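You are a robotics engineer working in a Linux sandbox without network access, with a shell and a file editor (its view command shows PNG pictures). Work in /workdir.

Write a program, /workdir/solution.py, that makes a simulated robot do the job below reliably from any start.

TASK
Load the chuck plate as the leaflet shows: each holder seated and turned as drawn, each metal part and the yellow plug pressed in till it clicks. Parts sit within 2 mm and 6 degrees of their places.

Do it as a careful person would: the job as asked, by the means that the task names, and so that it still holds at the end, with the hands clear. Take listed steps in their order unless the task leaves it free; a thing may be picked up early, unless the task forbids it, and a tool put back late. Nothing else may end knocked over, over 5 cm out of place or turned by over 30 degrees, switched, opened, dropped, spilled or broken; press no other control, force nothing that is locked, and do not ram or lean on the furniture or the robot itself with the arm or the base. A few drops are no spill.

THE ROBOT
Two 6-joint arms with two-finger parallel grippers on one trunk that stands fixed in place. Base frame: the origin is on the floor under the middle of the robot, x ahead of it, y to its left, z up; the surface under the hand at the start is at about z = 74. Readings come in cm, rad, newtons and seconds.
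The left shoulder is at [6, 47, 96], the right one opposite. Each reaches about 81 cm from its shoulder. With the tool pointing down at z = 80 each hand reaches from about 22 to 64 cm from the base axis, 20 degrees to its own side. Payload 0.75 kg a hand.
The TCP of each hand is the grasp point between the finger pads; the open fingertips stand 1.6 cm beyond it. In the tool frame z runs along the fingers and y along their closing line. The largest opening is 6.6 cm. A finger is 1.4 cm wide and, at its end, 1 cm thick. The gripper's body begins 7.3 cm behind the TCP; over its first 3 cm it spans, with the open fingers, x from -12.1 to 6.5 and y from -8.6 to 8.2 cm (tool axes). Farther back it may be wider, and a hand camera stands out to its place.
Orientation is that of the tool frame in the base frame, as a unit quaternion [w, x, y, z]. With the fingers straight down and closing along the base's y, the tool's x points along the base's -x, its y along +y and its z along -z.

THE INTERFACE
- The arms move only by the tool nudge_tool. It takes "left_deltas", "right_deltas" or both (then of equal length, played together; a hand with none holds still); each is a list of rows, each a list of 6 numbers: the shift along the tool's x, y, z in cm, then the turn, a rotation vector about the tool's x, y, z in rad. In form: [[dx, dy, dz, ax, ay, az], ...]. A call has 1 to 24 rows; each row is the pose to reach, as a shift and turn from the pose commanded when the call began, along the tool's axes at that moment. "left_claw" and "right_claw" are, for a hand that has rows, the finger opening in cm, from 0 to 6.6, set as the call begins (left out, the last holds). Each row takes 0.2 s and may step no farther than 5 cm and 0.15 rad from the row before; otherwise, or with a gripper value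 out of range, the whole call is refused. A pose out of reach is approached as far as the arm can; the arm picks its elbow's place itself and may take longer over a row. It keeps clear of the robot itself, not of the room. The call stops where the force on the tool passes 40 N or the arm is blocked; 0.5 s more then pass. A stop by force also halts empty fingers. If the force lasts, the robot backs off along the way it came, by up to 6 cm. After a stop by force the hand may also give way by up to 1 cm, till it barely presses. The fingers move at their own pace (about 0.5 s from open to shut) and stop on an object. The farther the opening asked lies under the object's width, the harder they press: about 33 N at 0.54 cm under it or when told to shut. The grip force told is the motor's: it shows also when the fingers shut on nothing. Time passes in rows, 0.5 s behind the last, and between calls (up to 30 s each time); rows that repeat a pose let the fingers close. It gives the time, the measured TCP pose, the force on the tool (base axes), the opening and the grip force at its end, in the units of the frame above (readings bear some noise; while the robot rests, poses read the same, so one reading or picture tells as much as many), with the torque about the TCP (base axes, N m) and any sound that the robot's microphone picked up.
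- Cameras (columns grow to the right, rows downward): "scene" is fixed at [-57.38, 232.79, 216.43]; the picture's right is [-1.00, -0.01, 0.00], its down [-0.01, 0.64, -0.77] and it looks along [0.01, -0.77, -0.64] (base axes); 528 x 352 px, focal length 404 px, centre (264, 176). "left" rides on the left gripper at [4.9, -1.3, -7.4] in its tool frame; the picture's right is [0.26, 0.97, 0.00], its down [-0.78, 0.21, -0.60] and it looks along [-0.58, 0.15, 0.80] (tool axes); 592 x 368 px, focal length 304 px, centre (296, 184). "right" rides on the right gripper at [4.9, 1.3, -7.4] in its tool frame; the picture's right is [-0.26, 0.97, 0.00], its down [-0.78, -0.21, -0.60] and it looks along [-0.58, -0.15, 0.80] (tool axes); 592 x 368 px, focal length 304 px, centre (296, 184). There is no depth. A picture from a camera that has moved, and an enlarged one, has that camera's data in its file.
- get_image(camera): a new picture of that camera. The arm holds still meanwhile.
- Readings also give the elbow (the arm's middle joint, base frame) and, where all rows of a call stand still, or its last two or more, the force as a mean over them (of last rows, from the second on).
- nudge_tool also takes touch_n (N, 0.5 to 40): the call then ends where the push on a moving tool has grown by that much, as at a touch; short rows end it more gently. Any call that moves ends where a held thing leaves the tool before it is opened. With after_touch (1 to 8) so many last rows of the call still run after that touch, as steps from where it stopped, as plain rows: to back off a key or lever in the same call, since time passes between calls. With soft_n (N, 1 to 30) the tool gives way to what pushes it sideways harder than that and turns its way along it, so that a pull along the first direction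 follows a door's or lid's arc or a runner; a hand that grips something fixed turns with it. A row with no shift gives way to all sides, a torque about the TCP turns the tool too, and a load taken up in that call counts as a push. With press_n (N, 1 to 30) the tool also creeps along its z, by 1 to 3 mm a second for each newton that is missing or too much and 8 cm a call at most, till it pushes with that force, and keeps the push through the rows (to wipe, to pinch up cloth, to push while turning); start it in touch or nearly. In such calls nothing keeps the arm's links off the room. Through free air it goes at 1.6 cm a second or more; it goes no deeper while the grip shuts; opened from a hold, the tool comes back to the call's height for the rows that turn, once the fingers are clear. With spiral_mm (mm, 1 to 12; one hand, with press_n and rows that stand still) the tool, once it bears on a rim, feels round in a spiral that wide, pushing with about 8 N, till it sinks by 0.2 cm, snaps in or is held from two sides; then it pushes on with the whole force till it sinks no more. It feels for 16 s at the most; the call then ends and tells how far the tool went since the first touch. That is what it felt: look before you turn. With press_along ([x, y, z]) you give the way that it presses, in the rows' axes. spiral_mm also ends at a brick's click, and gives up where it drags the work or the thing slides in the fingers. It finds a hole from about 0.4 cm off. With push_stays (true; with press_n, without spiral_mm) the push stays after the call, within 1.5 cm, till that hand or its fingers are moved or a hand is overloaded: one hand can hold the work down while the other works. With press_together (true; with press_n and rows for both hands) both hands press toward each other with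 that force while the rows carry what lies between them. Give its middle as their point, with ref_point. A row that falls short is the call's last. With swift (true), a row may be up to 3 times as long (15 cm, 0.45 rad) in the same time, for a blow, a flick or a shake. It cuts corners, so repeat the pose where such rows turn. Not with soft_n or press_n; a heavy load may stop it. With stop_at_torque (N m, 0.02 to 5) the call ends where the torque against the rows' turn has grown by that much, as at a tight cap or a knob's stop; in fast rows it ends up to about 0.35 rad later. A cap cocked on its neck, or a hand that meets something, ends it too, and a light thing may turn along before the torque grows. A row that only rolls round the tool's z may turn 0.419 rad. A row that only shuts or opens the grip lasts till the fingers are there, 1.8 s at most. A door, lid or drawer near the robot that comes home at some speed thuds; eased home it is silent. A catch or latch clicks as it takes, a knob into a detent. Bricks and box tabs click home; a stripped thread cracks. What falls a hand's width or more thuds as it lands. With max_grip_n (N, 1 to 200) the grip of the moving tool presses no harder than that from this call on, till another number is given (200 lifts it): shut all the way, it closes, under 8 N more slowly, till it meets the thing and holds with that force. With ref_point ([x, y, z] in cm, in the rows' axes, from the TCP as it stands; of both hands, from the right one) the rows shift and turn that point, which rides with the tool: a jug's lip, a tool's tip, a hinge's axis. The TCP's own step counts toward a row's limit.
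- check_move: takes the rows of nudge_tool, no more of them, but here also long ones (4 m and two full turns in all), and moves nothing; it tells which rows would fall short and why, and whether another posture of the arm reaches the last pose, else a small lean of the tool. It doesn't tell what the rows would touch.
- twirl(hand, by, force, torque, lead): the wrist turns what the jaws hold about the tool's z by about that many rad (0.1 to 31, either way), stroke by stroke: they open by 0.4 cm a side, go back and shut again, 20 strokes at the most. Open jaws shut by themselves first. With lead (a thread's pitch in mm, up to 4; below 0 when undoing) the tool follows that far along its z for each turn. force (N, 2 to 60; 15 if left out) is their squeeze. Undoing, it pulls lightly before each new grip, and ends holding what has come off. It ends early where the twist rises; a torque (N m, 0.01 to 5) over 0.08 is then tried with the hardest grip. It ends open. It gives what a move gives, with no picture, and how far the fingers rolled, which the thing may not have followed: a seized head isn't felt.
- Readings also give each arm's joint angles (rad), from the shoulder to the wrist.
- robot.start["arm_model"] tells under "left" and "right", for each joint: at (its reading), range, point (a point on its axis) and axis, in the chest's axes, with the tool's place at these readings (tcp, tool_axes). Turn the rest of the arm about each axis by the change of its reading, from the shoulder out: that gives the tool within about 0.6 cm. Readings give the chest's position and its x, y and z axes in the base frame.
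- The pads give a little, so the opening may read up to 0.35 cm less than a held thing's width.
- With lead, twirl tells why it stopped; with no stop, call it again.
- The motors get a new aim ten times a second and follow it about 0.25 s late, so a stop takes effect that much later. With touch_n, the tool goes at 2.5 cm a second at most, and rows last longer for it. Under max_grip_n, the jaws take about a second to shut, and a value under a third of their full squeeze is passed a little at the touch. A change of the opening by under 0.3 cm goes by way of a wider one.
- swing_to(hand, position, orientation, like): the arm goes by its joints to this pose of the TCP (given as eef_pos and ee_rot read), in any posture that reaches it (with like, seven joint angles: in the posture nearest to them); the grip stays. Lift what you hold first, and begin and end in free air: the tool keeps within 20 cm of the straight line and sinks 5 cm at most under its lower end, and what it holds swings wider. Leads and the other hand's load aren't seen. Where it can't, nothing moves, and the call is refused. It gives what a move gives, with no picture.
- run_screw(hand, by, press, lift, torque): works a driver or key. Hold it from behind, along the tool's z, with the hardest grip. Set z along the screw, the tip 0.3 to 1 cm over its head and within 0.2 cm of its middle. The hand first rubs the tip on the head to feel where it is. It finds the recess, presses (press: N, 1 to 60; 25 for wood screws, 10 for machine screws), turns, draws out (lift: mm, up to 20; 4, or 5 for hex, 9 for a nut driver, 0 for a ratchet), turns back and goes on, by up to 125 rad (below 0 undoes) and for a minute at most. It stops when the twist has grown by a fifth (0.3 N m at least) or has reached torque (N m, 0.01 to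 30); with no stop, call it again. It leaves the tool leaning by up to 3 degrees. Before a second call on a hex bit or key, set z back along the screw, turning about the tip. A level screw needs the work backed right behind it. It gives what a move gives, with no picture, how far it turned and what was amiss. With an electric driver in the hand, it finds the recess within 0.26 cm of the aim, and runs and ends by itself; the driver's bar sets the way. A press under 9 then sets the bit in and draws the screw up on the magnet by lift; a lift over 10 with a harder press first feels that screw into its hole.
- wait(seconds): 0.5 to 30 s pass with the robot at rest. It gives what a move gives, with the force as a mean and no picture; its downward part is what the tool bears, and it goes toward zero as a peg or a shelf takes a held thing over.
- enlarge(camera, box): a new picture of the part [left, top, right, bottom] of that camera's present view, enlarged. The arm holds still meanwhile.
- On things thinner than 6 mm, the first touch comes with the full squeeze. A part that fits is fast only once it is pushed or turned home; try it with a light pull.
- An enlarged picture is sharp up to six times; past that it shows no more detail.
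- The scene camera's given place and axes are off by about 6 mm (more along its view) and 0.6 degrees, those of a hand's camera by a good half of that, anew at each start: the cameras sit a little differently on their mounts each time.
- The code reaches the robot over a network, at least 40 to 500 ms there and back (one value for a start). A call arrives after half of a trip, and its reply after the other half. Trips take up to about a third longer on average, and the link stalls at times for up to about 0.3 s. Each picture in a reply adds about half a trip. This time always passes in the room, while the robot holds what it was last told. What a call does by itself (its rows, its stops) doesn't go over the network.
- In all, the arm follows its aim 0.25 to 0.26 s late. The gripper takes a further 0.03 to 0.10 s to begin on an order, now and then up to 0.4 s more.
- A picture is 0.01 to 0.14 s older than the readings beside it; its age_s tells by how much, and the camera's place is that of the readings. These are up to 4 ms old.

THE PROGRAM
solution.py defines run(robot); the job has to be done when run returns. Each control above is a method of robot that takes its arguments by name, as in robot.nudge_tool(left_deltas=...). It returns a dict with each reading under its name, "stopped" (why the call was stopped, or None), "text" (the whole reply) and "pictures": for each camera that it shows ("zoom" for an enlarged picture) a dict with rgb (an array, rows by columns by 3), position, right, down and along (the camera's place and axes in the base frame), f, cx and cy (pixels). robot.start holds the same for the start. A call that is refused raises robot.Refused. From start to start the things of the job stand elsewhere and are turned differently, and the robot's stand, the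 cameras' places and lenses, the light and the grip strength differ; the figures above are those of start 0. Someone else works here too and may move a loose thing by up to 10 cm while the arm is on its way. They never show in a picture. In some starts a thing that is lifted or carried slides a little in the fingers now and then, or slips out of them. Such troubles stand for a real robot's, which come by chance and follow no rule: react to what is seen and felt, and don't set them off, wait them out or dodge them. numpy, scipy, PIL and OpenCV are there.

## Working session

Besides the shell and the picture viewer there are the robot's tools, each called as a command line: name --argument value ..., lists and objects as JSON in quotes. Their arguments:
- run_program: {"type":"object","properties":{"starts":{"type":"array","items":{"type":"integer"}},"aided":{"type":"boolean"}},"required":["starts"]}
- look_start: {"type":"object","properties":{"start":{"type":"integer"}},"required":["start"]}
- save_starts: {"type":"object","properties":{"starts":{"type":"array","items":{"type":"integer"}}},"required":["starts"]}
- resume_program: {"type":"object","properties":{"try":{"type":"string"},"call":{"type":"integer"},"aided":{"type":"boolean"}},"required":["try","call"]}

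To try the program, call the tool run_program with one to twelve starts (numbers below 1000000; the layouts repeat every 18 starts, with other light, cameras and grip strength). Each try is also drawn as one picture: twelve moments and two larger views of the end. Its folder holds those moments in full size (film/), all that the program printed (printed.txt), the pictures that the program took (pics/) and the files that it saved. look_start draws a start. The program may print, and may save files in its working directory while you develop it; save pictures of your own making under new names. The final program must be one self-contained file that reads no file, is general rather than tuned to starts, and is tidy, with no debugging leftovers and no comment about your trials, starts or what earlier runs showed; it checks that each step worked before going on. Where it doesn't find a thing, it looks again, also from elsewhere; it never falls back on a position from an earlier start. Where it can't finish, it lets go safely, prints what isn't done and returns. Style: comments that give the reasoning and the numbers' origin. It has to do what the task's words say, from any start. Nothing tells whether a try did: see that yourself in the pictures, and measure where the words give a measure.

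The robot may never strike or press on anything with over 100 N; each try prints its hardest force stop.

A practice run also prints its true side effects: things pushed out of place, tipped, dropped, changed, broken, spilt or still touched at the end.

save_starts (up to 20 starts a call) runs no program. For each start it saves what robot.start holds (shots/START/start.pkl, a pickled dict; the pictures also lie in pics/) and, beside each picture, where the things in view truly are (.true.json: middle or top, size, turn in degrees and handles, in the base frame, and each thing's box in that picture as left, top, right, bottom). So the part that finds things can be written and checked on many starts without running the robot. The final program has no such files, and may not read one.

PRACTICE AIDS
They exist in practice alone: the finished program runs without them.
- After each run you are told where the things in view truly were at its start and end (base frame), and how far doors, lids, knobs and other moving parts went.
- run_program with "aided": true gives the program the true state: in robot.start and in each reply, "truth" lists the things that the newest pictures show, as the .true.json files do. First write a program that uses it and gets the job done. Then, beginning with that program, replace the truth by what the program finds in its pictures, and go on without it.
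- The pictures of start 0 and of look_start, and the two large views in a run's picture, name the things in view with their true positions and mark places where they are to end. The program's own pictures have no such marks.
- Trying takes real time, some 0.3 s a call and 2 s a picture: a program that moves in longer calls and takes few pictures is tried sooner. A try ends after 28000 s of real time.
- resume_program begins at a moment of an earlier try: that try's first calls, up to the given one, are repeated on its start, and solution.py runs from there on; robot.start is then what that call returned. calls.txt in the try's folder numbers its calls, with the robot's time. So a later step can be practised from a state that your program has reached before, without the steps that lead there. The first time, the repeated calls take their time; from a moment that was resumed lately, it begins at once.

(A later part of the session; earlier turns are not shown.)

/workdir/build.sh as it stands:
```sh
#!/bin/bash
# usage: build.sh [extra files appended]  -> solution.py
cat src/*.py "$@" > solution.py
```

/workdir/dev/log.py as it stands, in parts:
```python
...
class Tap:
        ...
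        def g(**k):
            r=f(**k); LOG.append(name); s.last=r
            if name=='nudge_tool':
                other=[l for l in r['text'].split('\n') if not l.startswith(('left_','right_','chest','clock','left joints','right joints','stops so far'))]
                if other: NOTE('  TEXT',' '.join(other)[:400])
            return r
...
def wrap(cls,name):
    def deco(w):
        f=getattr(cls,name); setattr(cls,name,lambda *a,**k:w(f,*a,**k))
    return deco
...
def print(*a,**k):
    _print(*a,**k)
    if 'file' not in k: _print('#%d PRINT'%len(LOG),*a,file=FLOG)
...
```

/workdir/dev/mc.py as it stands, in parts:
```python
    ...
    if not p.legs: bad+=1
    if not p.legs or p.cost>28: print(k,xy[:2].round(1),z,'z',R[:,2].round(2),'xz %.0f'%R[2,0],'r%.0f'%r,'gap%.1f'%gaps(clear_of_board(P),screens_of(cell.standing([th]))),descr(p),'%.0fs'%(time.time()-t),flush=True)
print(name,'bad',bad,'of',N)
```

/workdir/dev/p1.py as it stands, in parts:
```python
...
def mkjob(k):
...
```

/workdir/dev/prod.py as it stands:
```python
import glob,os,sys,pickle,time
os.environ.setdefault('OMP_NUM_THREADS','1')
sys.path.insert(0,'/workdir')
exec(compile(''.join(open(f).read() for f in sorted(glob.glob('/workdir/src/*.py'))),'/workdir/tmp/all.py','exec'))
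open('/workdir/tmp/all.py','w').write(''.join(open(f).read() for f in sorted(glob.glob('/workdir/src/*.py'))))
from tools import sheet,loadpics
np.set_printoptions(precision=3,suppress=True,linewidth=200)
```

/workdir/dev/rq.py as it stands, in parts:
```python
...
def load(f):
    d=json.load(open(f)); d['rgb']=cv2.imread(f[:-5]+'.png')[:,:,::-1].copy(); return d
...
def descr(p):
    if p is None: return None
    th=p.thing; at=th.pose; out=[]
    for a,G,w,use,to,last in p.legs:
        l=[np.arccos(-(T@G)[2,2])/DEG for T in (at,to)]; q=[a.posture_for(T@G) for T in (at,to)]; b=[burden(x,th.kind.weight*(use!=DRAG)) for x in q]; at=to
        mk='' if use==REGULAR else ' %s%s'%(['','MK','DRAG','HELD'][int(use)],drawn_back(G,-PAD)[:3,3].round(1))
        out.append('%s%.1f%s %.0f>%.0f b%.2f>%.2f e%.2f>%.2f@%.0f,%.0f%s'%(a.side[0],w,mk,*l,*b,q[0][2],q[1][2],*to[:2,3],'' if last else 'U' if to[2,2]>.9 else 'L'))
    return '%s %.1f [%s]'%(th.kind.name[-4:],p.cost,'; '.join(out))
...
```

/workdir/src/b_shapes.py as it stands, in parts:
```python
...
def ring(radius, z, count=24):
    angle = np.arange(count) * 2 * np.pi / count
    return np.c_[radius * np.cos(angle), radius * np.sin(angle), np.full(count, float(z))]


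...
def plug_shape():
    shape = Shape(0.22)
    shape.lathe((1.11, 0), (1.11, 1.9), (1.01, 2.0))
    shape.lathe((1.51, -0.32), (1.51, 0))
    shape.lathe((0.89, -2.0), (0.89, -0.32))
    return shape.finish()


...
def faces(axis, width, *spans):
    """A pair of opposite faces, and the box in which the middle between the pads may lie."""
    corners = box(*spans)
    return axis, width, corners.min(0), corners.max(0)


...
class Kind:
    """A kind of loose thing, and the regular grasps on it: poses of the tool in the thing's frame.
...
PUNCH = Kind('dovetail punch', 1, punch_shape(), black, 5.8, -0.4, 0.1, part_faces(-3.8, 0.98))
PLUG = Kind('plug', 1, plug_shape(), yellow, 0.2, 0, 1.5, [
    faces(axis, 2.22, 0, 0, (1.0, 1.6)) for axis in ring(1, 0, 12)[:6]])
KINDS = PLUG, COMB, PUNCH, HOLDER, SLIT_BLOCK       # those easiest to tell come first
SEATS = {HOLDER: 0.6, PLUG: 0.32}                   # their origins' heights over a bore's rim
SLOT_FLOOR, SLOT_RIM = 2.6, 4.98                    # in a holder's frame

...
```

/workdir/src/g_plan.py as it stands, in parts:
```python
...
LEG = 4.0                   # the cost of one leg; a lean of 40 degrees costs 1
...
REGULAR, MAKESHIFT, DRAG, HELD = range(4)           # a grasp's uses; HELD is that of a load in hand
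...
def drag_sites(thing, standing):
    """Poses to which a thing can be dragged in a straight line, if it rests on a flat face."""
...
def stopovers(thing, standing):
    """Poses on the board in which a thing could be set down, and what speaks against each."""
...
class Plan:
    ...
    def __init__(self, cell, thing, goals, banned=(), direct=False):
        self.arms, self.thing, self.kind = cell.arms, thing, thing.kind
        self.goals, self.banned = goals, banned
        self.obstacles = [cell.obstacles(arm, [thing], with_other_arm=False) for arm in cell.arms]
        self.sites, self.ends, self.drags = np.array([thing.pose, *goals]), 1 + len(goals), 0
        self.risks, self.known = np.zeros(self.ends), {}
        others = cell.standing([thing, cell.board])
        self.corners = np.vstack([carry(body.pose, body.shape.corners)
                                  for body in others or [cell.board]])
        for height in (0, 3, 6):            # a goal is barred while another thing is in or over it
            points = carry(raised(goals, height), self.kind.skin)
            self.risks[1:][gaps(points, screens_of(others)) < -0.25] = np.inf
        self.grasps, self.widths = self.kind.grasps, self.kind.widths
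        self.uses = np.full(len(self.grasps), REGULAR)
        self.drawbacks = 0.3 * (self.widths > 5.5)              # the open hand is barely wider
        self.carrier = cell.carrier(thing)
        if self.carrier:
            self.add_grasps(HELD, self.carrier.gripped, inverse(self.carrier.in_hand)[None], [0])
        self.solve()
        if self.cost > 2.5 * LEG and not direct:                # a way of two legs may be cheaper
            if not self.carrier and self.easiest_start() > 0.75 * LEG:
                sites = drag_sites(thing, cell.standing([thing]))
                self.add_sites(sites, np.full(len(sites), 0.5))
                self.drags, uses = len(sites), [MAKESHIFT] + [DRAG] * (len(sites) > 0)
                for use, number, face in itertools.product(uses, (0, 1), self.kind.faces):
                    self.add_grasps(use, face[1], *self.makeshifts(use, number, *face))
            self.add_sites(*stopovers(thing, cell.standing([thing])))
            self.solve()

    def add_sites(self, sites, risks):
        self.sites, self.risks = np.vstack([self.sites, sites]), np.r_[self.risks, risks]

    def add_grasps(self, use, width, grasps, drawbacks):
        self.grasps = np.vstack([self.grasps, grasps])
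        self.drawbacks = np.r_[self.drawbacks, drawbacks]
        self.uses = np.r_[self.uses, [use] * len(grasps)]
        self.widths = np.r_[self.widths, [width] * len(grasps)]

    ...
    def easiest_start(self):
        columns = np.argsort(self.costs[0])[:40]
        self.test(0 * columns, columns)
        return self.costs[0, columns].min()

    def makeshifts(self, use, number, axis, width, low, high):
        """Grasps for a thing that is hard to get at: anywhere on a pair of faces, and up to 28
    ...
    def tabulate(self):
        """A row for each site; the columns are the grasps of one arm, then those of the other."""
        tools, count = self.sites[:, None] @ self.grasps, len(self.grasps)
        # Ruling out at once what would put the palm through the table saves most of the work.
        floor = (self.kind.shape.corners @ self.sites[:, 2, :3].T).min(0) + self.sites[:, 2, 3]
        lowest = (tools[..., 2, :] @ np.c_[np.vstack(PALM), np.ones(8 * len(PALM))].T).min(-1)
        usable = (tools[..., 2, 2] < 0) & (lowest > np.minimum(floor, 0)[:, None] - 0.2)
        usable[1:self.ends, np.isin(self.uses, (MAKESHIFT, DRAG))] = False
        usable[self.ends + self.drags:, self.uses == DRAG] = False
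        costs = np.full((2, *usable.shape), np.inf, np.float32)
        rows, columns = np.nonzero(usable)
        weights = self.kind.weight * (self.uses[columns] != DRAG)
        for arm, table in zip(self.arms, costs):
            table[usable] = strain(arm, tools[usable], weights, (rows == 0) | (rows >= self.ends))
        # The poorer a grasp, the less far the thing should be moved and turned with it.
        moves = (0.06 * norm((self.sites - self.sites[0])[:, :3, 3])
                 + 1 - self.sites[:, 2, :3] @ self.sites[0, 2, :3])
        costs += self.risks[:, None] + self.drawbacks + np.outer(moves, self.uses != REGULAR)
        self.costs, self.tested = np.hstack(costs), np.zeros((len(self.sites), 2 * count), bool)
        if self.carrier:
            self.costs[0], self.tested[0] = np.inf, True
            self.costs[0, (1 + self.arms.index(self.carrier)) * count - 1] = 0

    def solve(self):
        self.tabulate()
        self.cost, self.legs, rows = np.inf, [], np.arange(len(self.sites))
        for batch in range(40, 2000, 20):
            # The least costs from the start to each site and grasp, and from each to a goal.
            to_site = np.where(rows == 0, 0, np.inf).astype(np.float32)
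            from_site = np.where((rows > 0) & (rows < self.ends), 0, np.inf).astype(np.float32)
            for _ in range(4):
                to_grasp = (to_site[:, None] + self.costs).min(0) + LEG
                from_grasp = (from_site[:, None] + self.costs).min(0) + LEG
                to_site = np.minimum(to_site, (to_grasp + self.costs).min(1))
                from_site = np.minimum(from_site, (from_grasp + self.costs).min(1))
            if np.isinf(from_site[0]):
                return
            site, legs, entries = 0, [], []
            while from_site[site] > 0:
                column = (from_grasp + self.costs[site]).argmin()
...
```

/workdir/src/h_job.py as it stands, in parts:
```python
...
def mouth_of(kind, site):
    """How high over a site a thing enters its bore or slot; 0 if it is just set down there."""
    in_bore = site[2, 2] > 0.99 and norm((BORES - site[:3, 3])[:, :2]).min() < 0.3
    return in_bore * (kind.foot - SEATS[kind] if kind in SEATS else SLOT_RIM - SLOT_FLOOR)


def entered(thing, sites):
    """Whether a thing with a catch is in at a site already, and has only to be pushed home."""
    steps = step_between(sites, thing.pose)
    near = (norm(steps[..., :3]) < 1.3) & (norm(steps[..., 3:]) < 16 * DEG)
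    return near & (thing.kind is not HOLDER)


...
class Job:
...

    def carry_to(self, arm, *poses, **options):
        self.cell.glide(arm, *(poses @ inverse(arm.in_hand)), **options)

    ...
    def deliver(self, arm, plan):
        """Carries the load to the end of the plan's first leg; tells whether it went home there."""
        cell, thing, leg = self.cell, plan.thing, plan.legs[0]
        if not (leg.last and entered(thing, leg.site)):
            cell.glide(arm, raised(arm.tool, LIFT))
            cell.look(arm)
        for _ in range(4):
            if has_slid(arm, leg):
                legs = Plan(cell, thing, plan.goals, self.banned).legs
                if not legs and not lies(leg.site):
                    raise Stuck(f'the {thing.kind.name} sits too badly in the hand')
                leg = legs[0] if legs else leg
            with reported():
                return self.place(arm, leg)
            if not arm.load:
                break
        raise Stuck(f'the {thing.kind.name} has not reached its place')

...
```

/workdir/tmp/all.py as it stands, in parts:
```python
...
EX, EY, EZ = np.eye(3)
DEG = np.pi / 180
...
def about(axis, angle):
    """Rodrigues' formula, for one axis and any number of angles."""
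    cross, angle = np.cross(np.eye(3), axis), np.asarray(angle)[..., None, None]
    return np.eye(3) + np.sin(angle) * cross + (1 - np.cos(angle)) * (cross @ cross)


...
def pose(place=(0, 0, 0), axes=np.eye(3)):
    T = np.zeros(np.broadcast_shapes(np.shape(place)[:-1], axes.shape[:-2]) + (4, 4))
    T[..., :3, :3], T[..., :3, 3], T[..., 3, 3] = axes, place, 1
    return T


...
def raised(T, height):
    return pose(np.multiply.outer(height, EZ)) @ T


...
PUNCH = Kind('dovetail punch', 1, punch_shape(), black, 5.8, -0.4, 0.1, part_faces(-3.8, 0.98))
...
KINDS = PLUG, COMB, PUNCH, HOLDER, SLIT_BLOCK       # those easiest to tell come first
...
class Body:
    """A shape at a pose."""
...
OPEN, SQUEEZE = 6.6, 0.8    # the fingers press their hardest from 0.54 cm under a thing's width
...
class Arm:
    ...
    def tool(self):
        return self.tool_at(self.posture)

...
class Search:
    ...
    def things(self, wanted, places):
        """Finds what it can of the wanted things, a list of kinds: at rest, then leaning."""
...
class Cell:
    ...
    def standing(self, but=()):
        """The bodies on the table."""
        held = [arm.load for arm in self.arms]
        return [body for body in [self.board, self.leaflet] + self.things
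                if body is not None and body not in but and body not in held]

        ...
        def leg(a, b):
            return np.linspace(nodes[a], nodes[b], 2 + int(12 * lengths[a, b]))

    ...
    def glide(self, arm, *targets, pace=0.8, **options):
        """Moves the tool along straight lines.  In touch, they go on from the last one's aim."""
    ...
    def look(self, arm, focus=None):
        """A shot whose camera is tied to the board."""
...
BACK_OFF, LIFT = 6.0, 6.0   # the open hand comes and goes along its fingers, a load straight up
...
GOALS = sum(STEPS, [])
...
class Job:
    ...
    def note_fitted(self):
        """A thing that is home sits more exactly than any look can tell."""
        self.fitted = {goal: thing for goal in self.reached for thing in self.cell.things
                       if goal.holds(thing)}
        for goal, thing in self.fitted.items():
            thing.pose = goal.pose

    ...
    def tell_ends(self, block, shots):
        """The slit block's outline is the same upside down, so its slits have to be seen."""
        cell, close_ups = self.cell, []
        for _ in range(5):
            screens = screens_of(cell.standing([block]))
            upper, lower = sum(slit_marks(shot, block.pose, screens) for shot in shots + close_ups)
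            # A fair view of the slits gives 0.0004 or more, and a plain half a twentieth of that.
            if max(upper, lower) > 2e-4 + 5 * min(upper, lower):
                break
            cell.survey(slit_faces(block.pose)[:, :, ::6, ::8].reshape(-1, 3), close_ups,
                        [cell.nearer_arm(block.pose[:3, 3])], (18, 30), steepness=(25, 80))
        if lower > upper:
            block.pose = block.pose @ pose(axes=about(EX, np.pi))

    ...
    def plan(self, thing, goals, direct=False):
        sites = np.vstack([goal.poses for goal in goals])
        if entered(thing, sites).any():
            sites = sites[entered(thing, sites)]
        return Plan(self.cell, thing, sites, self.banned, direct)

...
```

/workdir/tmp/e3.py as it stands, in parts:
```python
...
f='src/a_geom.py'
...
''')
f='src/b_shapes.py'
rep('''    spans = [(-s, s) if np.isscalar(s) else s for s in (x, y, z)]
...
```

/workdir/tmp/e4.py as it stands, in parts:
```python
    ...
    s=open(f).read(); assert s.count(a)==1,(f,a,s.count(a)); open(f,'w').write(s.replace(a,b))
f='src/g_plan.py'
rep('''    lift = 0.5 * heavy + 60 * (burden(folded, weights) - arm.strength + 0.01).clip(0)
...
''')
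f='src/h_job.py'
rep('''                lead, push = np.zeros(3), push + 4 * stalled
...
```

```bash
cd /workdir; python - <<'E'
p='src/b_shapes.py'; s=open(p).read()
old=s[s.index("PLUG = Kind('plug'"):s.index("KINDS = PLUG")]
new='''PLUG = Kind('plug', 1, plug_shape(), yellow, 0.2, 0, 1.5, [
    *[faces(axis, 2.22, 0, 0, (1.0, 1.6)) for axis in ring(1, 0, 12)[:6]],      # knob
    faces(EY, 3.02, 0.4, 0, (-0.4, 0.1)), faces(EY, 1.78, 0.3, 0, (-1.8, -1.3)),    # flange, stem
    faces(EZ, 4.0, 0.6, 0.4, 0)])
'''
s=s.replace(old,new); open(p,'w').write(s)
E
sed -i 's/p.cost>28/p.cost>70/' dev/mc.py
(timeout 570 python dev/mc.py plug 40 1 > tmp/o1.txt 2>&1 & timeout 570 python dev/mc.py plug 40 2 > tmp/o2.txt 2>&1; wait); cat tmp/o1.txt tmp/o2.txt
```

```text
8 [ 8.7 20.3] 0 z [ 0.56 -0.8  -0.21] xz 1 r49 gap1.5 plug inf [] 84s
13 [28.6 13.3] -1 z [-0.82 -0.54 -0.21] xz 1 r73 gap3.0 plug inf [] 5s
8 [25.8  8.9] -1 z [-0.86  0.47 -0.21] xz 1 r70 gap2.2 plug inf [] 6s
11 [25.1  7. ] -1 z [ 0.97 -0.12 -0.21] xz 1 r71 gap1.6 plug 73.9 [l1.8 MK[ 0.3  0.  -1.5] 32>32 b0.83>0.48 e0.68>2.11@-6,25L; l2.2 2>2 b0.51>0.48 e1.99>2.09@-6,25L; l2.2 42>60 b0.49>0.55 e2.12>2.00@6,25U; l2.2 40>40 b0.54>0.81 e1.97>0.65@1,-4] 16s
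5 [ 7.4 30.3] -1 z [-0.9   0.38 -0.21] xz 1 r43 gap1.5 plug inf [] 38s
12 [ 2.7 21.7] 0 z [-0.74 -0.64 -0.21] xz 1 r45 gap1.2 plug inf [] 53s
12 [24.9 13.8] -1 z [ 0.45  0.87 -0.21] xz 1 r67 gap1.9 plug inf [] 29s
12 [26.2 20.8] -1 z [ 0.98  0.05 -0.21] xz 1 r65 gap2.8 plug inf [] 36s
8 [11.7 29.6] -1 z [ 0.37  0.9  -0.21] xz 1 r47 gap1.0 plug inf [] 25s
12 [9.9 9.5] 0 z [-0.27 -0.94 -0.21] xz 1 r59 gap1.4 plug inf [] 46s
9 [23.5  1.2] -1 z [-0.78  0.59 -0.21] xz 1 r69 gap1.5 plug inf [] 8s
8 [ 8.  30.3] -1 z [-0.72  0.66 -0.21] xz 1 r43 gap1.5 plug inf [] 23s
plug bad 5 of 40
```

```bash
cd /workdir; python - <<'E'
p='src/h_job.py'; s=open(p).read()
old='''        if not (leg.last and entered(thing, leg.site)):
            cell.glide(arm, raised(arm.tool, LIFT))
            cell.look(arm)
'''
new='''        if not (leg.last and entered(thing, leg.site)):
            self.lift(arm)
'''
assert old in s; s=s.replace(old,new)
old='''    def carry_to(self, arm, *poses, **options):'''
new='''    def lift(self, arm):
        """A load that slides on the way up may still be in its bore, and would be levered out of
        the fingers by the first move aside.  So it is lifted till it is seen to be clear.
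        """
        cell, thing, start = self.cell, arm.load, arm.load.pose
        for _ in range(3):
            cell.glide(arm, raised(arm.tool, LIFT - (thing.pose - start)[2, 3]))
            cell.look(arm)
            if (thing.pose - start)[2, 3] > mouth_of(thing.kind, start) + 0.7:
                break

    def carry_to(self, arm, *poses, **options):'''
s=s.replace(old,new,1); open(p,'w').write(s)
E
sed -i 's/p.cost>70/p.cost>60/' dev/mc.py
(timeout 570 python dev/mc.py holder 45 1 -7 24 > tmp/o1.txt 2>&1 & (timeout 190 python dev/mc.py slit 15 2 -7 24; timeout 190 python dev/mc.py comb 15 3 -7 24;  timeout 190 python dev/mc.py punch 15 4 -7 24) > tmp/o2.txt 2>&1; wait); cat tmp/o1.txt tmp/o2.txt
```

```text
8 [ 17.9 -23. ] 0 z [ 0. -0. -1.] xz 0 r52 gap1.5 lder inf [] 0s
holder bad 1 of 45
3 [22.9 31.2] -1 z [-0.  0. -1.] xz 0 r56 gap1.9 lock inf [] 1s
slit bad 1 of 15
7 [  3.5 -20.7] 0 z [ 0.  0. -1.] xz 0 r40 gap0.1 comb inf [] 1s
comb bad 1 of 15
16 [ 9.7 19.8] 0 z [ 0.29 -0.96  0.  ] xz 0 r55 gap0.9 unch 68.5 [l2.5 DRAG[ 0.   1.5 -3.1] 10>10 b0.66>0.62 e1.43>1.60@8,23L; l2.5 10>10 b0.92>0.75 e1.46>1.89@-2,26L; l2.5 40>50 b0.88>0.83 e1.27>1.54@-6,22U; r2.5 20>20 b1.12>0.62 e0.73>2.05@1,-14] 22s
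16 [ 3.8 30.1] -1 z [ 0.  0. -1.] xz 0 r44 gap1.5 unch 68.1 [l2.5 40>50 b0.89>0.79 e1.27>2.04@6,25L; l2.5 20>70 b0.97>0.85 e1.04>1.40@-6,22U; r2.5 20>20 b1.12>0.62 e0.73>2.05@1,-14] 13s
5 [16.3 -9.8] 0 z [ 0.  0. -1.] xz 0 r56 gap1.5 unch inf [] 1s
punch bad 1 of 15
```

```bash
cd /workdir; cat > tmp/q4.py <<'E'
exec(open('dev/p1.py').read().split("if __name__")[0])
job=mkjob(5); cell=job.cell; goal=GOALS[5]; kind=PUNCH
done=GOALS[:5]; cell.things=[Body(g.kind.shape,g.pose,g.kind) for g in done]; job.reached=set(done); job.note_fitted()
for yaw in range(0,180,20):
    R=about(EZ,yaw*DEG)@about(EX,np.pi); th=Body(kind.shape,pose([16.3,-9.8,3.8],R),kind); cell.things.append(th); t=time.time(); p=job.plan(th,[goal])
    print(yaw,descr(p),'%.0f'%(time.time()-t),len(p.sites),p.drags,np.bincount(p.uses.astype(int)),np.sort(p.costs[0])[:3]); cell.things.pop()
E
python tmp/q4.py
```

```text
0 unch 15.9 [r2.5 50>40 b0.96>0.90 e1.44>1.39@15,-26L; r2.5 30>60 b0.89>0.64 e1.45>2.20@1,-14] 1 1584 0 [132] [1.348 1.348 1.357]
20 unch 17.1 [r2.5 40>50 b1.01>0.75 e1.10>2.01@12,-26L; r2.5 30>60 b0.91>0.64 e1.23>2.20@1,-14] 1 1584 0 [132] [1.186 1.186 1.35 ]
40 unch 34.8 [r2.5 30>60 b1.05>0.75 e0.75>2.02@12,-26L; r2.5 30>60 b0.91>0.64 e1.23>2.20@1,-14] 1 1584 0 [132] [1.263 1.324 2.222]
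60 unch inf [] 1 1584 0 [132] [1.2   1.2   1.316]
80 unch inf [] 1 1584 0 [132] [1.617 1.617 1.626]
100 unch inf [] 1 1584 0 [132] [1.195 1.195 1.35 ]
120 unch inf [] 1 1584 0 [132] [1.269 1.322 2.079]
140 unch inf [] 1 1584 0 [132] [1.18  1.18  1.353]
160 unch inf [] 1 1584 0 [132] [1.361 1.361 1.372]
```

```bash
cd /workdir; python - <<'E'
p='src/g_plan.py'; s=open(p).read()
old=s[s.index("        if self.cost > 2.5 * LEG and not direct:"):s.index("    def add_sites(")]
new='''        if self.cost > 2.5 * LEG and not direct:                # a way of two legs may be cheaper
            easy = self.carrier or self.easiest_start() < 0.75 * LEG
            self.add_sites(*stopovers(thing, cell.standing([thing])))
            if easy:
                self.solve()
            if not self.carrier and (not easy or self.cost > 7 * LEG):
                self.first_drag, sites = len(self.sites), drag_sites(thing, cell.standing([thing]))
                self.add_sites(sites, np.full(len(sites), 0.5))
                uses = [MAKESHIFT] + [DRAG] * (len(sites) > 0)
                for use, number, face in itertools.product(uses, (0, 1), self.kind.faces):
                    self.add_grasps(use, face[1], *self.makeshifts(use, number, *face))
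                self.solve()

'''
s=s.replace(old,new)
s=s.replace("self.sites, self.ends, self.drags = np.array([thing.pose, *goals]), 1 + len(goals), 0","self.sites, self.ends, self.first_drag = np.array([thing.pose, *goals]), 1 + len(goals), 0")
s=s.replace('''        usable[1:self.ends, np.isin(self.uses, (MAKESHIFT, DRAG))] = False
        usable[self.ends + self.drags:, self.uses == DRAG] = False
''','''        usable[1:self.ends, self.uses == MAKESHIFT] = False
        usable[1:self.first_drag, self.uses == DRAG] = False
''')
s=s.replace("            for _ in range(4):\n                to_grasp","            for _ in range(5):\n                to_grasp")
open(p,'w').write(s)
E
sed -i 's/p.drags/p.first_drag/' tmp/q4.py
(python tmp/q4.py > tmp/o1.txt 2>&1; timeout 450 python dev/p1.py 0 2 4 5 6 7 8 >> tmp/o1.txt 2>&1 ) & timeout 560 python dev/p1.py 9 10 12 14 15 16 17 11 13 > tmp/o2.txt 2>&1; wait; cat tmp/o1.txt tmp/o2.txt
```

```text
0 unch 15.9 [r2.5 50>40 b0.96>0.90 e1.44>1.39@15,-26L; r2.5 30>60 b0.89>0.64 e1.45>2.20@1,-14] 1 1584 0 [132] [1.348 1.348 1.357]
20 unch 17.1 [r2.5 40>50 b1.01>0.75 e1.10>2.01@12,-26L; r2.5 30>60 b0.91>0.64 e1.23>2.20@1,-14] 1 1584 0 [132] [1.186 1.186 1.35 ]
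40 unch 21.6 [r4.9 20>20 b0.96>0.84 e1.44>1.69@16,-28L; r2.5 50>40 b0.78>0.90 e2.01>1.39@15,-26L; r2.5 30>60 b0.89>0.64 e1.45>2.20@1,-14] 7 2494 1584 [132  16  24] [1.173 1.197 1.205]
60 unch 21.9 [r4.9 20>20 b0.97>0.84 e1.40>1.72@16,-28L; r2.5 50>40 b0.79>0.90 e1.96>1.39@15,-26L; r2.5 30>60 b0.89>0.64 e1.45>2.20@1,-14] 7 2509 1584 [132  16  16] [1.188 1.195 1.206]
80 unch 21.9 [r4.9 20>20 b0.98>0.86 e1.30>1.68@16,-22L; r2.5 50>40 b0.86>0.90 e1.71>1.39@15,-26L; r2.5 30>60 b0.89>0.64 e1.45>2.20@1,-14] 7 2510 1584 [132  16  16] [1.16  1.162 1.163]
100 unch 21.8 [r2.5 20>20 b0.97>0.84 e1.40>1.55@12,-25L; r2.5 50>40 b0.82>0.90 e1.67>1.39@15,-26L; r2.5 30>60 b0.89>0.64 e1.45>2.20@1,-14] 6 2507 1584 [132  16  16] [1.145 1.154 1.191]
120 unch 21.7 [r2.5 20>20 b0.96>0.79 e1.44>1.74@12,-28L; r2.5 40>50 b0.85>0.75 e1.48>2.01@12,-26L; r2.5 30>60 b0.91>0.64 e1.23>2.20@1,-14] 6 2507 1584 [132  16  16] [1.141 1.163 1.172]
140 unch 21.9 [r2.5 20>20 b0.96>0.69 e1.42>2.03@7,-28L; r2.5 50>40 b0.83>0.90 e1.40>1.39@15,-26L; r2.5 30>60 b0.89>0.64 e1.45>2.20@1,-14] 6 2494 1584 [132  16  16] [1.134 1.165 1.165]
160 unch 22.1 [r2.5 20>20 b0.97>0.88 e1.35>1.50@16,-28L; r2.5 40>50 b0.92>0.75 e1.29>2.01@12,-26L; r2.5 30>60 b0.91>0.64 e1.23>2.20@1,-14] 7 2493 1584 [132  16  16] [1.15  1.154 1.175]
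0 done 7 t26 
    lder 16.8 [l5.5 DRAG[-2.  -1.1  2.2] 6>6 b0.46>0.57 e2.06>1.71@7,21L; l5.6 60>30 b0.62>0.87 e2.08>0.88@1,4]
    lder 8.9 [l5.6 60>30 b0.62>0.87 e2.08>0.88@1,4]
    lder 26.3 [l1.6 DRAG[ 0.   0.  -2.8] 18>18 b0.79>0.77 e0.77>0.82@25,29L; l5.6 20>70 b0.92>0.73 e0.85>1.78@16,22U; l5.0 30>30 b0.70>0.93 e1.83>1.08@1,-14]
    lder 14.9 [l5.6 20>70 b0.92>0.73 e0.85>1.78@16,22U; l5.0 30>30 b0.70>0.93 e1.83>1.08@1,-14]
    comb 16.5 [r2.5 20>20 b1.07>0.89 e1.14>1.35@9,-29U; r4.9 40>40 b0.76>1.06 e1.99>1.19@1,4]
    lock 8.0 [l4.9 40>40 b0.96>0.54 e0.99>2.12@1,14]
    comb 8.0 [r4.9 40>40 b0.76>1.06 e1.99>1.19@1,4]
    plug 8.4 [r2.2 1>0 b0.80>0.76 e0.62>0.91@1,-4]
2 done 7 t20 
    lder 10.8 [l5.0 50>50 b0.98>0.62 e0.97>2.10@1,14]
    comb 31.6 [r4.9 DRAG[-0.7  0.  -1.7] 16>16 b0.76>0.69 e0.99>1.39@26,-35L; r4.9 10>10 b1.04>0.97 e1.13>1.25@12,-17L; r4.9 30>60 b0.97>0.96 e1.26>1.63@1,4]
    comb 22.4 [r4.9 10>10 b1.04>0.97 e1.13>1.25@12,-17L; r4.9 30>60 b0.97>0.96 e1.26>1.63@1,4]
    comb 10.9 [r4.9 30>60 b0.97>0.96 e1.26>1.63@1,4]
    lock 8.2 [r2.5 40>40 b0.44>0.98 e2.47>0.87@1,14]
    plug 12.2 [r2.2 40>40 b0.51>0.64 e2.04>1.61@1,-4]
4 done 7 t28 
    comb 17.6 [l4.9 DRAG[0.7 0.  2. ] 16>16 b0.80>0.58 e0.65>1.75@9,2U; l4.9 0>0 b0.91>0.73 e1.45>1.77@1,4]
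    lock 10.8 [r2.5 0>0 b0.77>0.73 e1.48>1.62@-6,-23U; l2.5 20>20 b0.91>0.48 e1.15>2.11@1,14]
    unch 17.7 [l2.5 DRAG[0.  1.8 0.4] 28>28 b0.80>0.72 e0.80>1.18@24,12U; l4.9 20>20 b0.98>0.95 e1.38>1.25@1,-14]
    plug 18.5 [r2.2 10>10 b0.74>0.58 e1.13>1.78@-6,-23U; l2.2 10>10 b0.78>0.46 e0.90>2.13@6,25U; l2.2 0>0 b0.48>0.63 e2.03>1.50@1,-4]
    plug 13.0 [l2.2 10>10 b0.78>0.46 e0.90>2.13@6,25U; l2.2 0>0 b0.48>0.63 e2.03>1.50@1,-4]
5 done 7 t24 
    lder 7.7 [l5.6 30>30 b0.94>0.81 e1.04>1.50@1,4]
    lder 24.5 [r5.0 MK[0.  1.3 3.7] 22>46 b0.94>0.63 e0.96>2.08@1,-4U; r5.0 0>0 b0.77>0.65 e1.45>1.78@1,-14]
    comb 15.7 [r4.9 DRAG[-0.6  0.   2. ] 22>22 b0.78>0.64 e0.80>1.46@10,-16U; r4.9 10>10 b0.90>0.99 e1.43>1.14@1,4]
    lock 22.6 [r4.9 30>60 b0.46>0.55 e2.47>2.38@6,-23U; r2.5 30>30 b0.72>0.92 e1.54>1.01@1,14]
    comb 7.3 [r2.5 10>10 b0.91>1.00 e1.36>1.06@1,4]
    plug 7.2 [r2.2 3>0 b0.79>0.64 e0.77>1.46@1,-4]
6 done 7 t28 
    lder 46.8 [l1.6 DRAG[ 0.   0.  -2.8] 30>30 b0.82>0.71 e0.72>1.38@28,26L; l5.6 30>30 b0.97>0.61 e0.98>1.86@-3,25L; l5.6 30>60 b0.46>0.74 e2.46>1.82@16,22U; l5.0 20>20 b0.79>0.93 e1.50>0.95@1,-14]
    lder 28.8 [l5.6 30>30 b0.97>0.61 e0.98>1.86@-3,25L; l5.6 30>60 b0.46>0.74 e2.46>1.82@16,22U; l5.0 20>20 b0.79>0.93 e1.50>0.95@1,-14]
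    lder 14.2 [l5.6 30>60 b0.46>0.74 e2.46>1.82@16,22U; l5.0 20>20 b0.79>0.93 e1.50>0.95@1,-14]
    comb 16.2 [r2.5 0>0 b0.71>0.82 e1.93>1.68@-6,-23U; l4.9 40>40 b1.12>0.78 e1.10>1.86@1,4]
    lock 18.6 [r2.5 20>20 b0.81>0.95 e1.47>0.91@9,-14U; l2.5 50>50 b0.98>0.58 e0.97>2.03@1,14]
    comb 11.0 [l4.9 40>40 b1.12>0.78 e1.10>1.86@1,4] R5/1s/room2.5
    lock 10.4 [l2.5 50>50 b0.98>0.58 e0.97>2.03@1,14] R4/1s/room2.6
    plug 11.5 [r2.2 50>50 b0.68>0.77 e1.54>1.01@1,-4]
7 done 7 t23 
    lder 7.5 [l5.6 30>30 b0.94>0.80 e1.08>1.53@1,4]
    lder 24.5 [l5.5 DRAG[2.  1.8 2.2] 30>30 b0.81>0.69 e0.78>1.40@26,27L; l5.0 40>50 b0.92>1.01 e1.04>0.84@1,-14]
    lder 12.3 [l5.0 40>50 b0.92>1.01 e1.04>0.84@1,-14]
    unch 14.6 [r4.9 DRAG[0.1 0.  0.4] 5>5 b0.77>0.64 e0.86>1.47@11,-14U; r4.9 1>0 b0.92>0.74 e1.38>1.71@1,-14]
8 done 7 t14 
    lder 23.3 [r5.0 MK[ 0.  -1.4  2.5] 46>46 b0.98>0.75 e0.97>1.83@1,4U; l5.0 10>10 b0.87>0.89 e1.15>1.06@1,4]
    comb 7.4 [r4.9 10>10 b1.01>1.00 e1.18>1.08@1,4]
    plug 12.2 [r2.2 11>10 b0.80>0.67 e0.79>1.34@1,-4]
9 done 7 t13 
    lder 9.2 [l5.0 40>40 b0.98>0.96 e1.00>1.03@1,-14]
    lock 30.6 [r2.5 DRAG[ 0.  -1.8 -4.5] 31>31 b0.79>0.67 e0.94>1.53@31,-33L; r2.5 20>20 b0.96>0.70 e0.97>1.73@6,-26L; r2.5 40>50 b0.69>0.95 e1.80>1.10@1,14]
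    lock 18.5 [r2.5 20>20 b0.96>0.70 e0.97>1.73@6,-26L; r2.5 40>50 b0.69>0.95 e1.80>1.10@1,14]
    comb 21.0 [r4.9 39>50 b0.78>0.86 e1.75>1.85@18,-29U; r4.9 30>30 b0.88>1.01 e1.70>1.27@1,4]
    lock 9.1 [r2.5 30>60 b0.68>0.94 e1.82>1.24@1,14]
    plug 7.4 [r2.2 0>0 b0.47>0.70 e2.07>1.21@1,-4]
10 done 7 t46 
    lder 35.3 [l5.6 MK[0.1 0.  2.7] 12>34 b0.94>0.98 e0.87>0.89@16,14U; r5.0 50>50 b1.00>0.79 e1.03>1.21@1,-14]
    lder 15.6 [r5.0 50>50 b1.00>0.79 e1.03>1.21@1,-14]
    comb 42.5 [r4.9 DRAG[-0.6  0.  -2. ] 21>21 b0.80>0.72 e0.74>1.29@27,-35L; r4.9 21>20 b1.08>1.03 e1.10>1.01@12,-8L; r4.9 30>60 b1.03>0.87 e0.99>1.79@1,4]
    comb 29.2 [r4.9 21>20 b1.08>1.03 e1.10>1.01@12,-8L; r4.9 30>60 b1.03>0.87 e0.99>1.79@1,4]
    comb 12.3 [r4.9 30>60 b1.03>0.87 e0.99>1.79@1,4]
    plug 11.1 [r2.2 40>40 b0.51>0.55 e1.98>1.93@1,-4]
12 done 7 t22 
    lder 15.2 [l5.6 40>40 b0.91>0.94 e1.27>1.20@16,4U; r5.0 30>30 b0.94>0.74 e1.08>1.42@1,-14]
    comb 53.3 [r4.9 DRAG[-0.7  0.   1.9] 20>20 b0.81>0.79 e0.71>0.74@27,-16L; r4.9 19>70 b1.11>0.87 e0.86>1.87@1,4]
    comb 23.7 [r4.9 DRAG[-0.6  0.  -1.9] 26>26 b0.78>0.79 e0.89>0.87@33,-28L; r4.9 29>60 b1.09>0.88 e1.15>1.82@1,4]
    comb 11.2 [r4.9 29>60 b1.09>0.88 e1.15>1.82@1,4]
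    plug 12.2 [r2.2 39>40 b0.44>0.57 e2.24>1.85@1,-4]
14 done 7 t26 
    lder 38.3 [l1.6 DRAG[ 0.   0.  -2.8] 26>26 b0.81>0.68 e0.70>1.50@26,30L; l5.0 20>20 b0.94>0.66 e1.02>1.96@3,25L; l5.0 30>60 b0.83>0.75 e1.12>1.82@16,22U; l5.0 10>10 b0.84>0.89 e1.27>1.06@1,4]
    lder 24.6 [l5.0 20>20 b0.94>0.66 e1.02>1.96@3,25L; l5.0 30>60 b0.83>0.75 e1.12>1.82@16,22U; l5.0 10>10 b0.84>0.89 e1.27>1.06@1,4]
    lder 12.7 [l5.0 30>60 b0.83>0.75 e1.12>1.82@16,22U; l5.0 10>10 b0.84>0.89 e1.27>1.06@1,4]
    comb 43.5 [r4.9 MK[-0.3  0.  -0.9] 32>32 b1.11>1.02 e1.12>1.11@15,-8L; r4.9 30>60 b1.04>0.87 e1.01>1.84@1,4] R4/0s/room1.2
    comb 14.9 [r4.9 30>60 b1.04>0.87 e1.01>1.84@1,4]
15 done 7 t9 
    lder 10.3 [r5.0 40>40 b0.99>0.90 e0.93>1.13@1,4]
    lock 7.3 [r2.5 40>40 b0.44>0.97 e2.39>0.93@1,14]
16 done 7 t59 
    lder 51.1 [l1.6 DRAG[ 0.   0.  -2.9] 35>35 b0.83>0.73 e0.65>1.32@28,29L; l5.0 40>40 b0.98>0.69 e0.91>1.98@3,25L; l5.0 20>70 b0.85>0.84 e1.08>1.44@16,22U; l5.6 20>20 b0.87>0.92 e1.22>1.00@1,4]
    lder 30.5 [l1.6 DRAG[ 0.   0.  -2.9] 27>27 b0.75>0.63 e1.13>1.63@19,32L; l5.0 0>0 b0.94>0.93 e0.79>0.84@21,29L; l5.0 40>50 b0.89>0.85 e1.16>1.40@16,22U; l5.6 20>20 b0.87>0.92 e1.22>1.00@1,4]
    lder 26.0 [l5.0 10>10 b0.90>0.79 e1.10>1.43@6,25L; l5.0 10>80 b0.77>0.85 e1.54>1.43@16,22U; l5.6 20>20 b0.87>0.92 e1.22>1.00@1,4]
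    lder 20.4 [l5.0 10>80 b0.77>0.85 e1.54>1.43@16,22U; l5.6 20>20 b0.87>0.92 e1.22>1.00@1,4]
    comb 19.9 [r4.9 DRAG[-0.7  0.  -1.3] 19>19 b0.80>0.72 e0.74>1.26@28,-20L; r4.9 21>20 b1.06>0.87 e1.16>1.54@12,-20]
    lder 32.8 [r5.5 DRAG[-2.  -1.9  2.2] 41>41 b0.81>0.76 e0.84>1.07@26,-10L; r5.6 30>30 b0.96>0.86 e0.98>1.14@18,-17L; r5.6 40>50 b0.85>0.77 e1.23>1.25@1,-14]
    lder 20.5 [r5.6 30>30 b0.96>0.86 e0.98>1.14@18,-17L; r5.6 40>50 b0.85>0.77 e1.23>1.25@1,-14]
    lder 8.5 [r5.6 40>50 b0.85>0.77 e1.23>1.25@1,-14]
    comb 26.1 [r4.9 21>20 b1.06>0.94 e1.16>1.31@15,-17L; r4.9 10>10 b0.91>0.91 e1.47>1.44@15,-20L; r4.9 30>60 b0.93>0.81 e1.30>1.95@1,4]
    comb 16.4 [r4.9 10>10 b0.91>0.91 e1.47>1.44@15,-20L; r4.9 30>60 b0.93>0.81 e1.30>1.95@1,4]
    comb 8.6 [r4.9 30>60 b0.93>0.81 e1.30>1.95@1,4]
17 done 7 t19 
    lder 27.5 [r5.5 MK[-2.   0.6  2.2] 14>15 b0.94>0.66 e0.90>1.87@9,-20L; r5.0 40>50 b0.62>0.58 e2.11>2.17@1,-14]
    comb 7.5 [r4.9 10>10 b0.93>0.99 e1.46>1.12@1,4]
    plug 8.5 [r2.2 1>0 b0.80>0.64 e0.58>1.44@1,-4]
11 done 7 t31 
    lder 7.3 [r5.0 40>40 b0.94>0.78 e1.18>1.27@1,-14]
    lder 25.6 [r5.0 MK[0.  0.4 1.6] 9>9 b0.89>0.83 e1.10>1.30@18,-23L; r5.0 50>40 b0.80>0.83 e1.49>1.41@1,4]
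    lder 13.7 [r5.0 50>40 b0.80>0.83 e1.49>1.41@1,4]
    comb 19.5 [r4.9 20>20 b1.05>0.96 e1.21>1.27@18,-26L; r4.9 40>50 b0.94>0.89 e1.35>1.74@1,4]
    comb 8.3 [r4.9 40>50 b0.94>0.89 e1.35>1.74@1,4]
13 done 7 t4 
    lder 9.4 [l5.6 25>20 b0.85>0.91 e1.37>1.06@1,4]
    lder 9.8 [r5.6 40>40 b0.95>0.73 e1.05>1.42@1,-14]
```

```bash
cd /workdir; cat > dev/drop.py <<'E'


# practice only: lets go of each kind once, somewhere on a carry
DROP=dict(todo=set(KINDS),rng=None)
@wrap(Arm,'nudge')
def _(f,arm,postures,rest=0,claw=None,push=None):
    if DROP['rng'] is None: DROP['rng']=np.random.default_rng(int(abs(arm.q[0])*1e6)%100000+int(time.time())%1000)
    rng=DROP['rng']
    if arm.load and arm.load.kind in DROP['todo'] and push is None and claw is None and rng.random()<0.2:
        DROP['todo'].discard(arm.load.kind); k=int(rng.integers(len(postures)))
        f(arm,postures[:k+1]); T=arm.tool@arm.in_hand; print('DROP',arm.load.kind.name,T[:3,3].round(1),T[:3,2].round(2))
        f(arm,postures[k:k+1],4,min(6.6,arm.gripped+1.6))
        return f(arm,postures[k:k+1],4,arm.gripped-SQUEEZE)
    return f(arm,postures,rest,claw,push)
E
./build.sh dev/log.py dev/drop.py
```

```text
(no output)
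```

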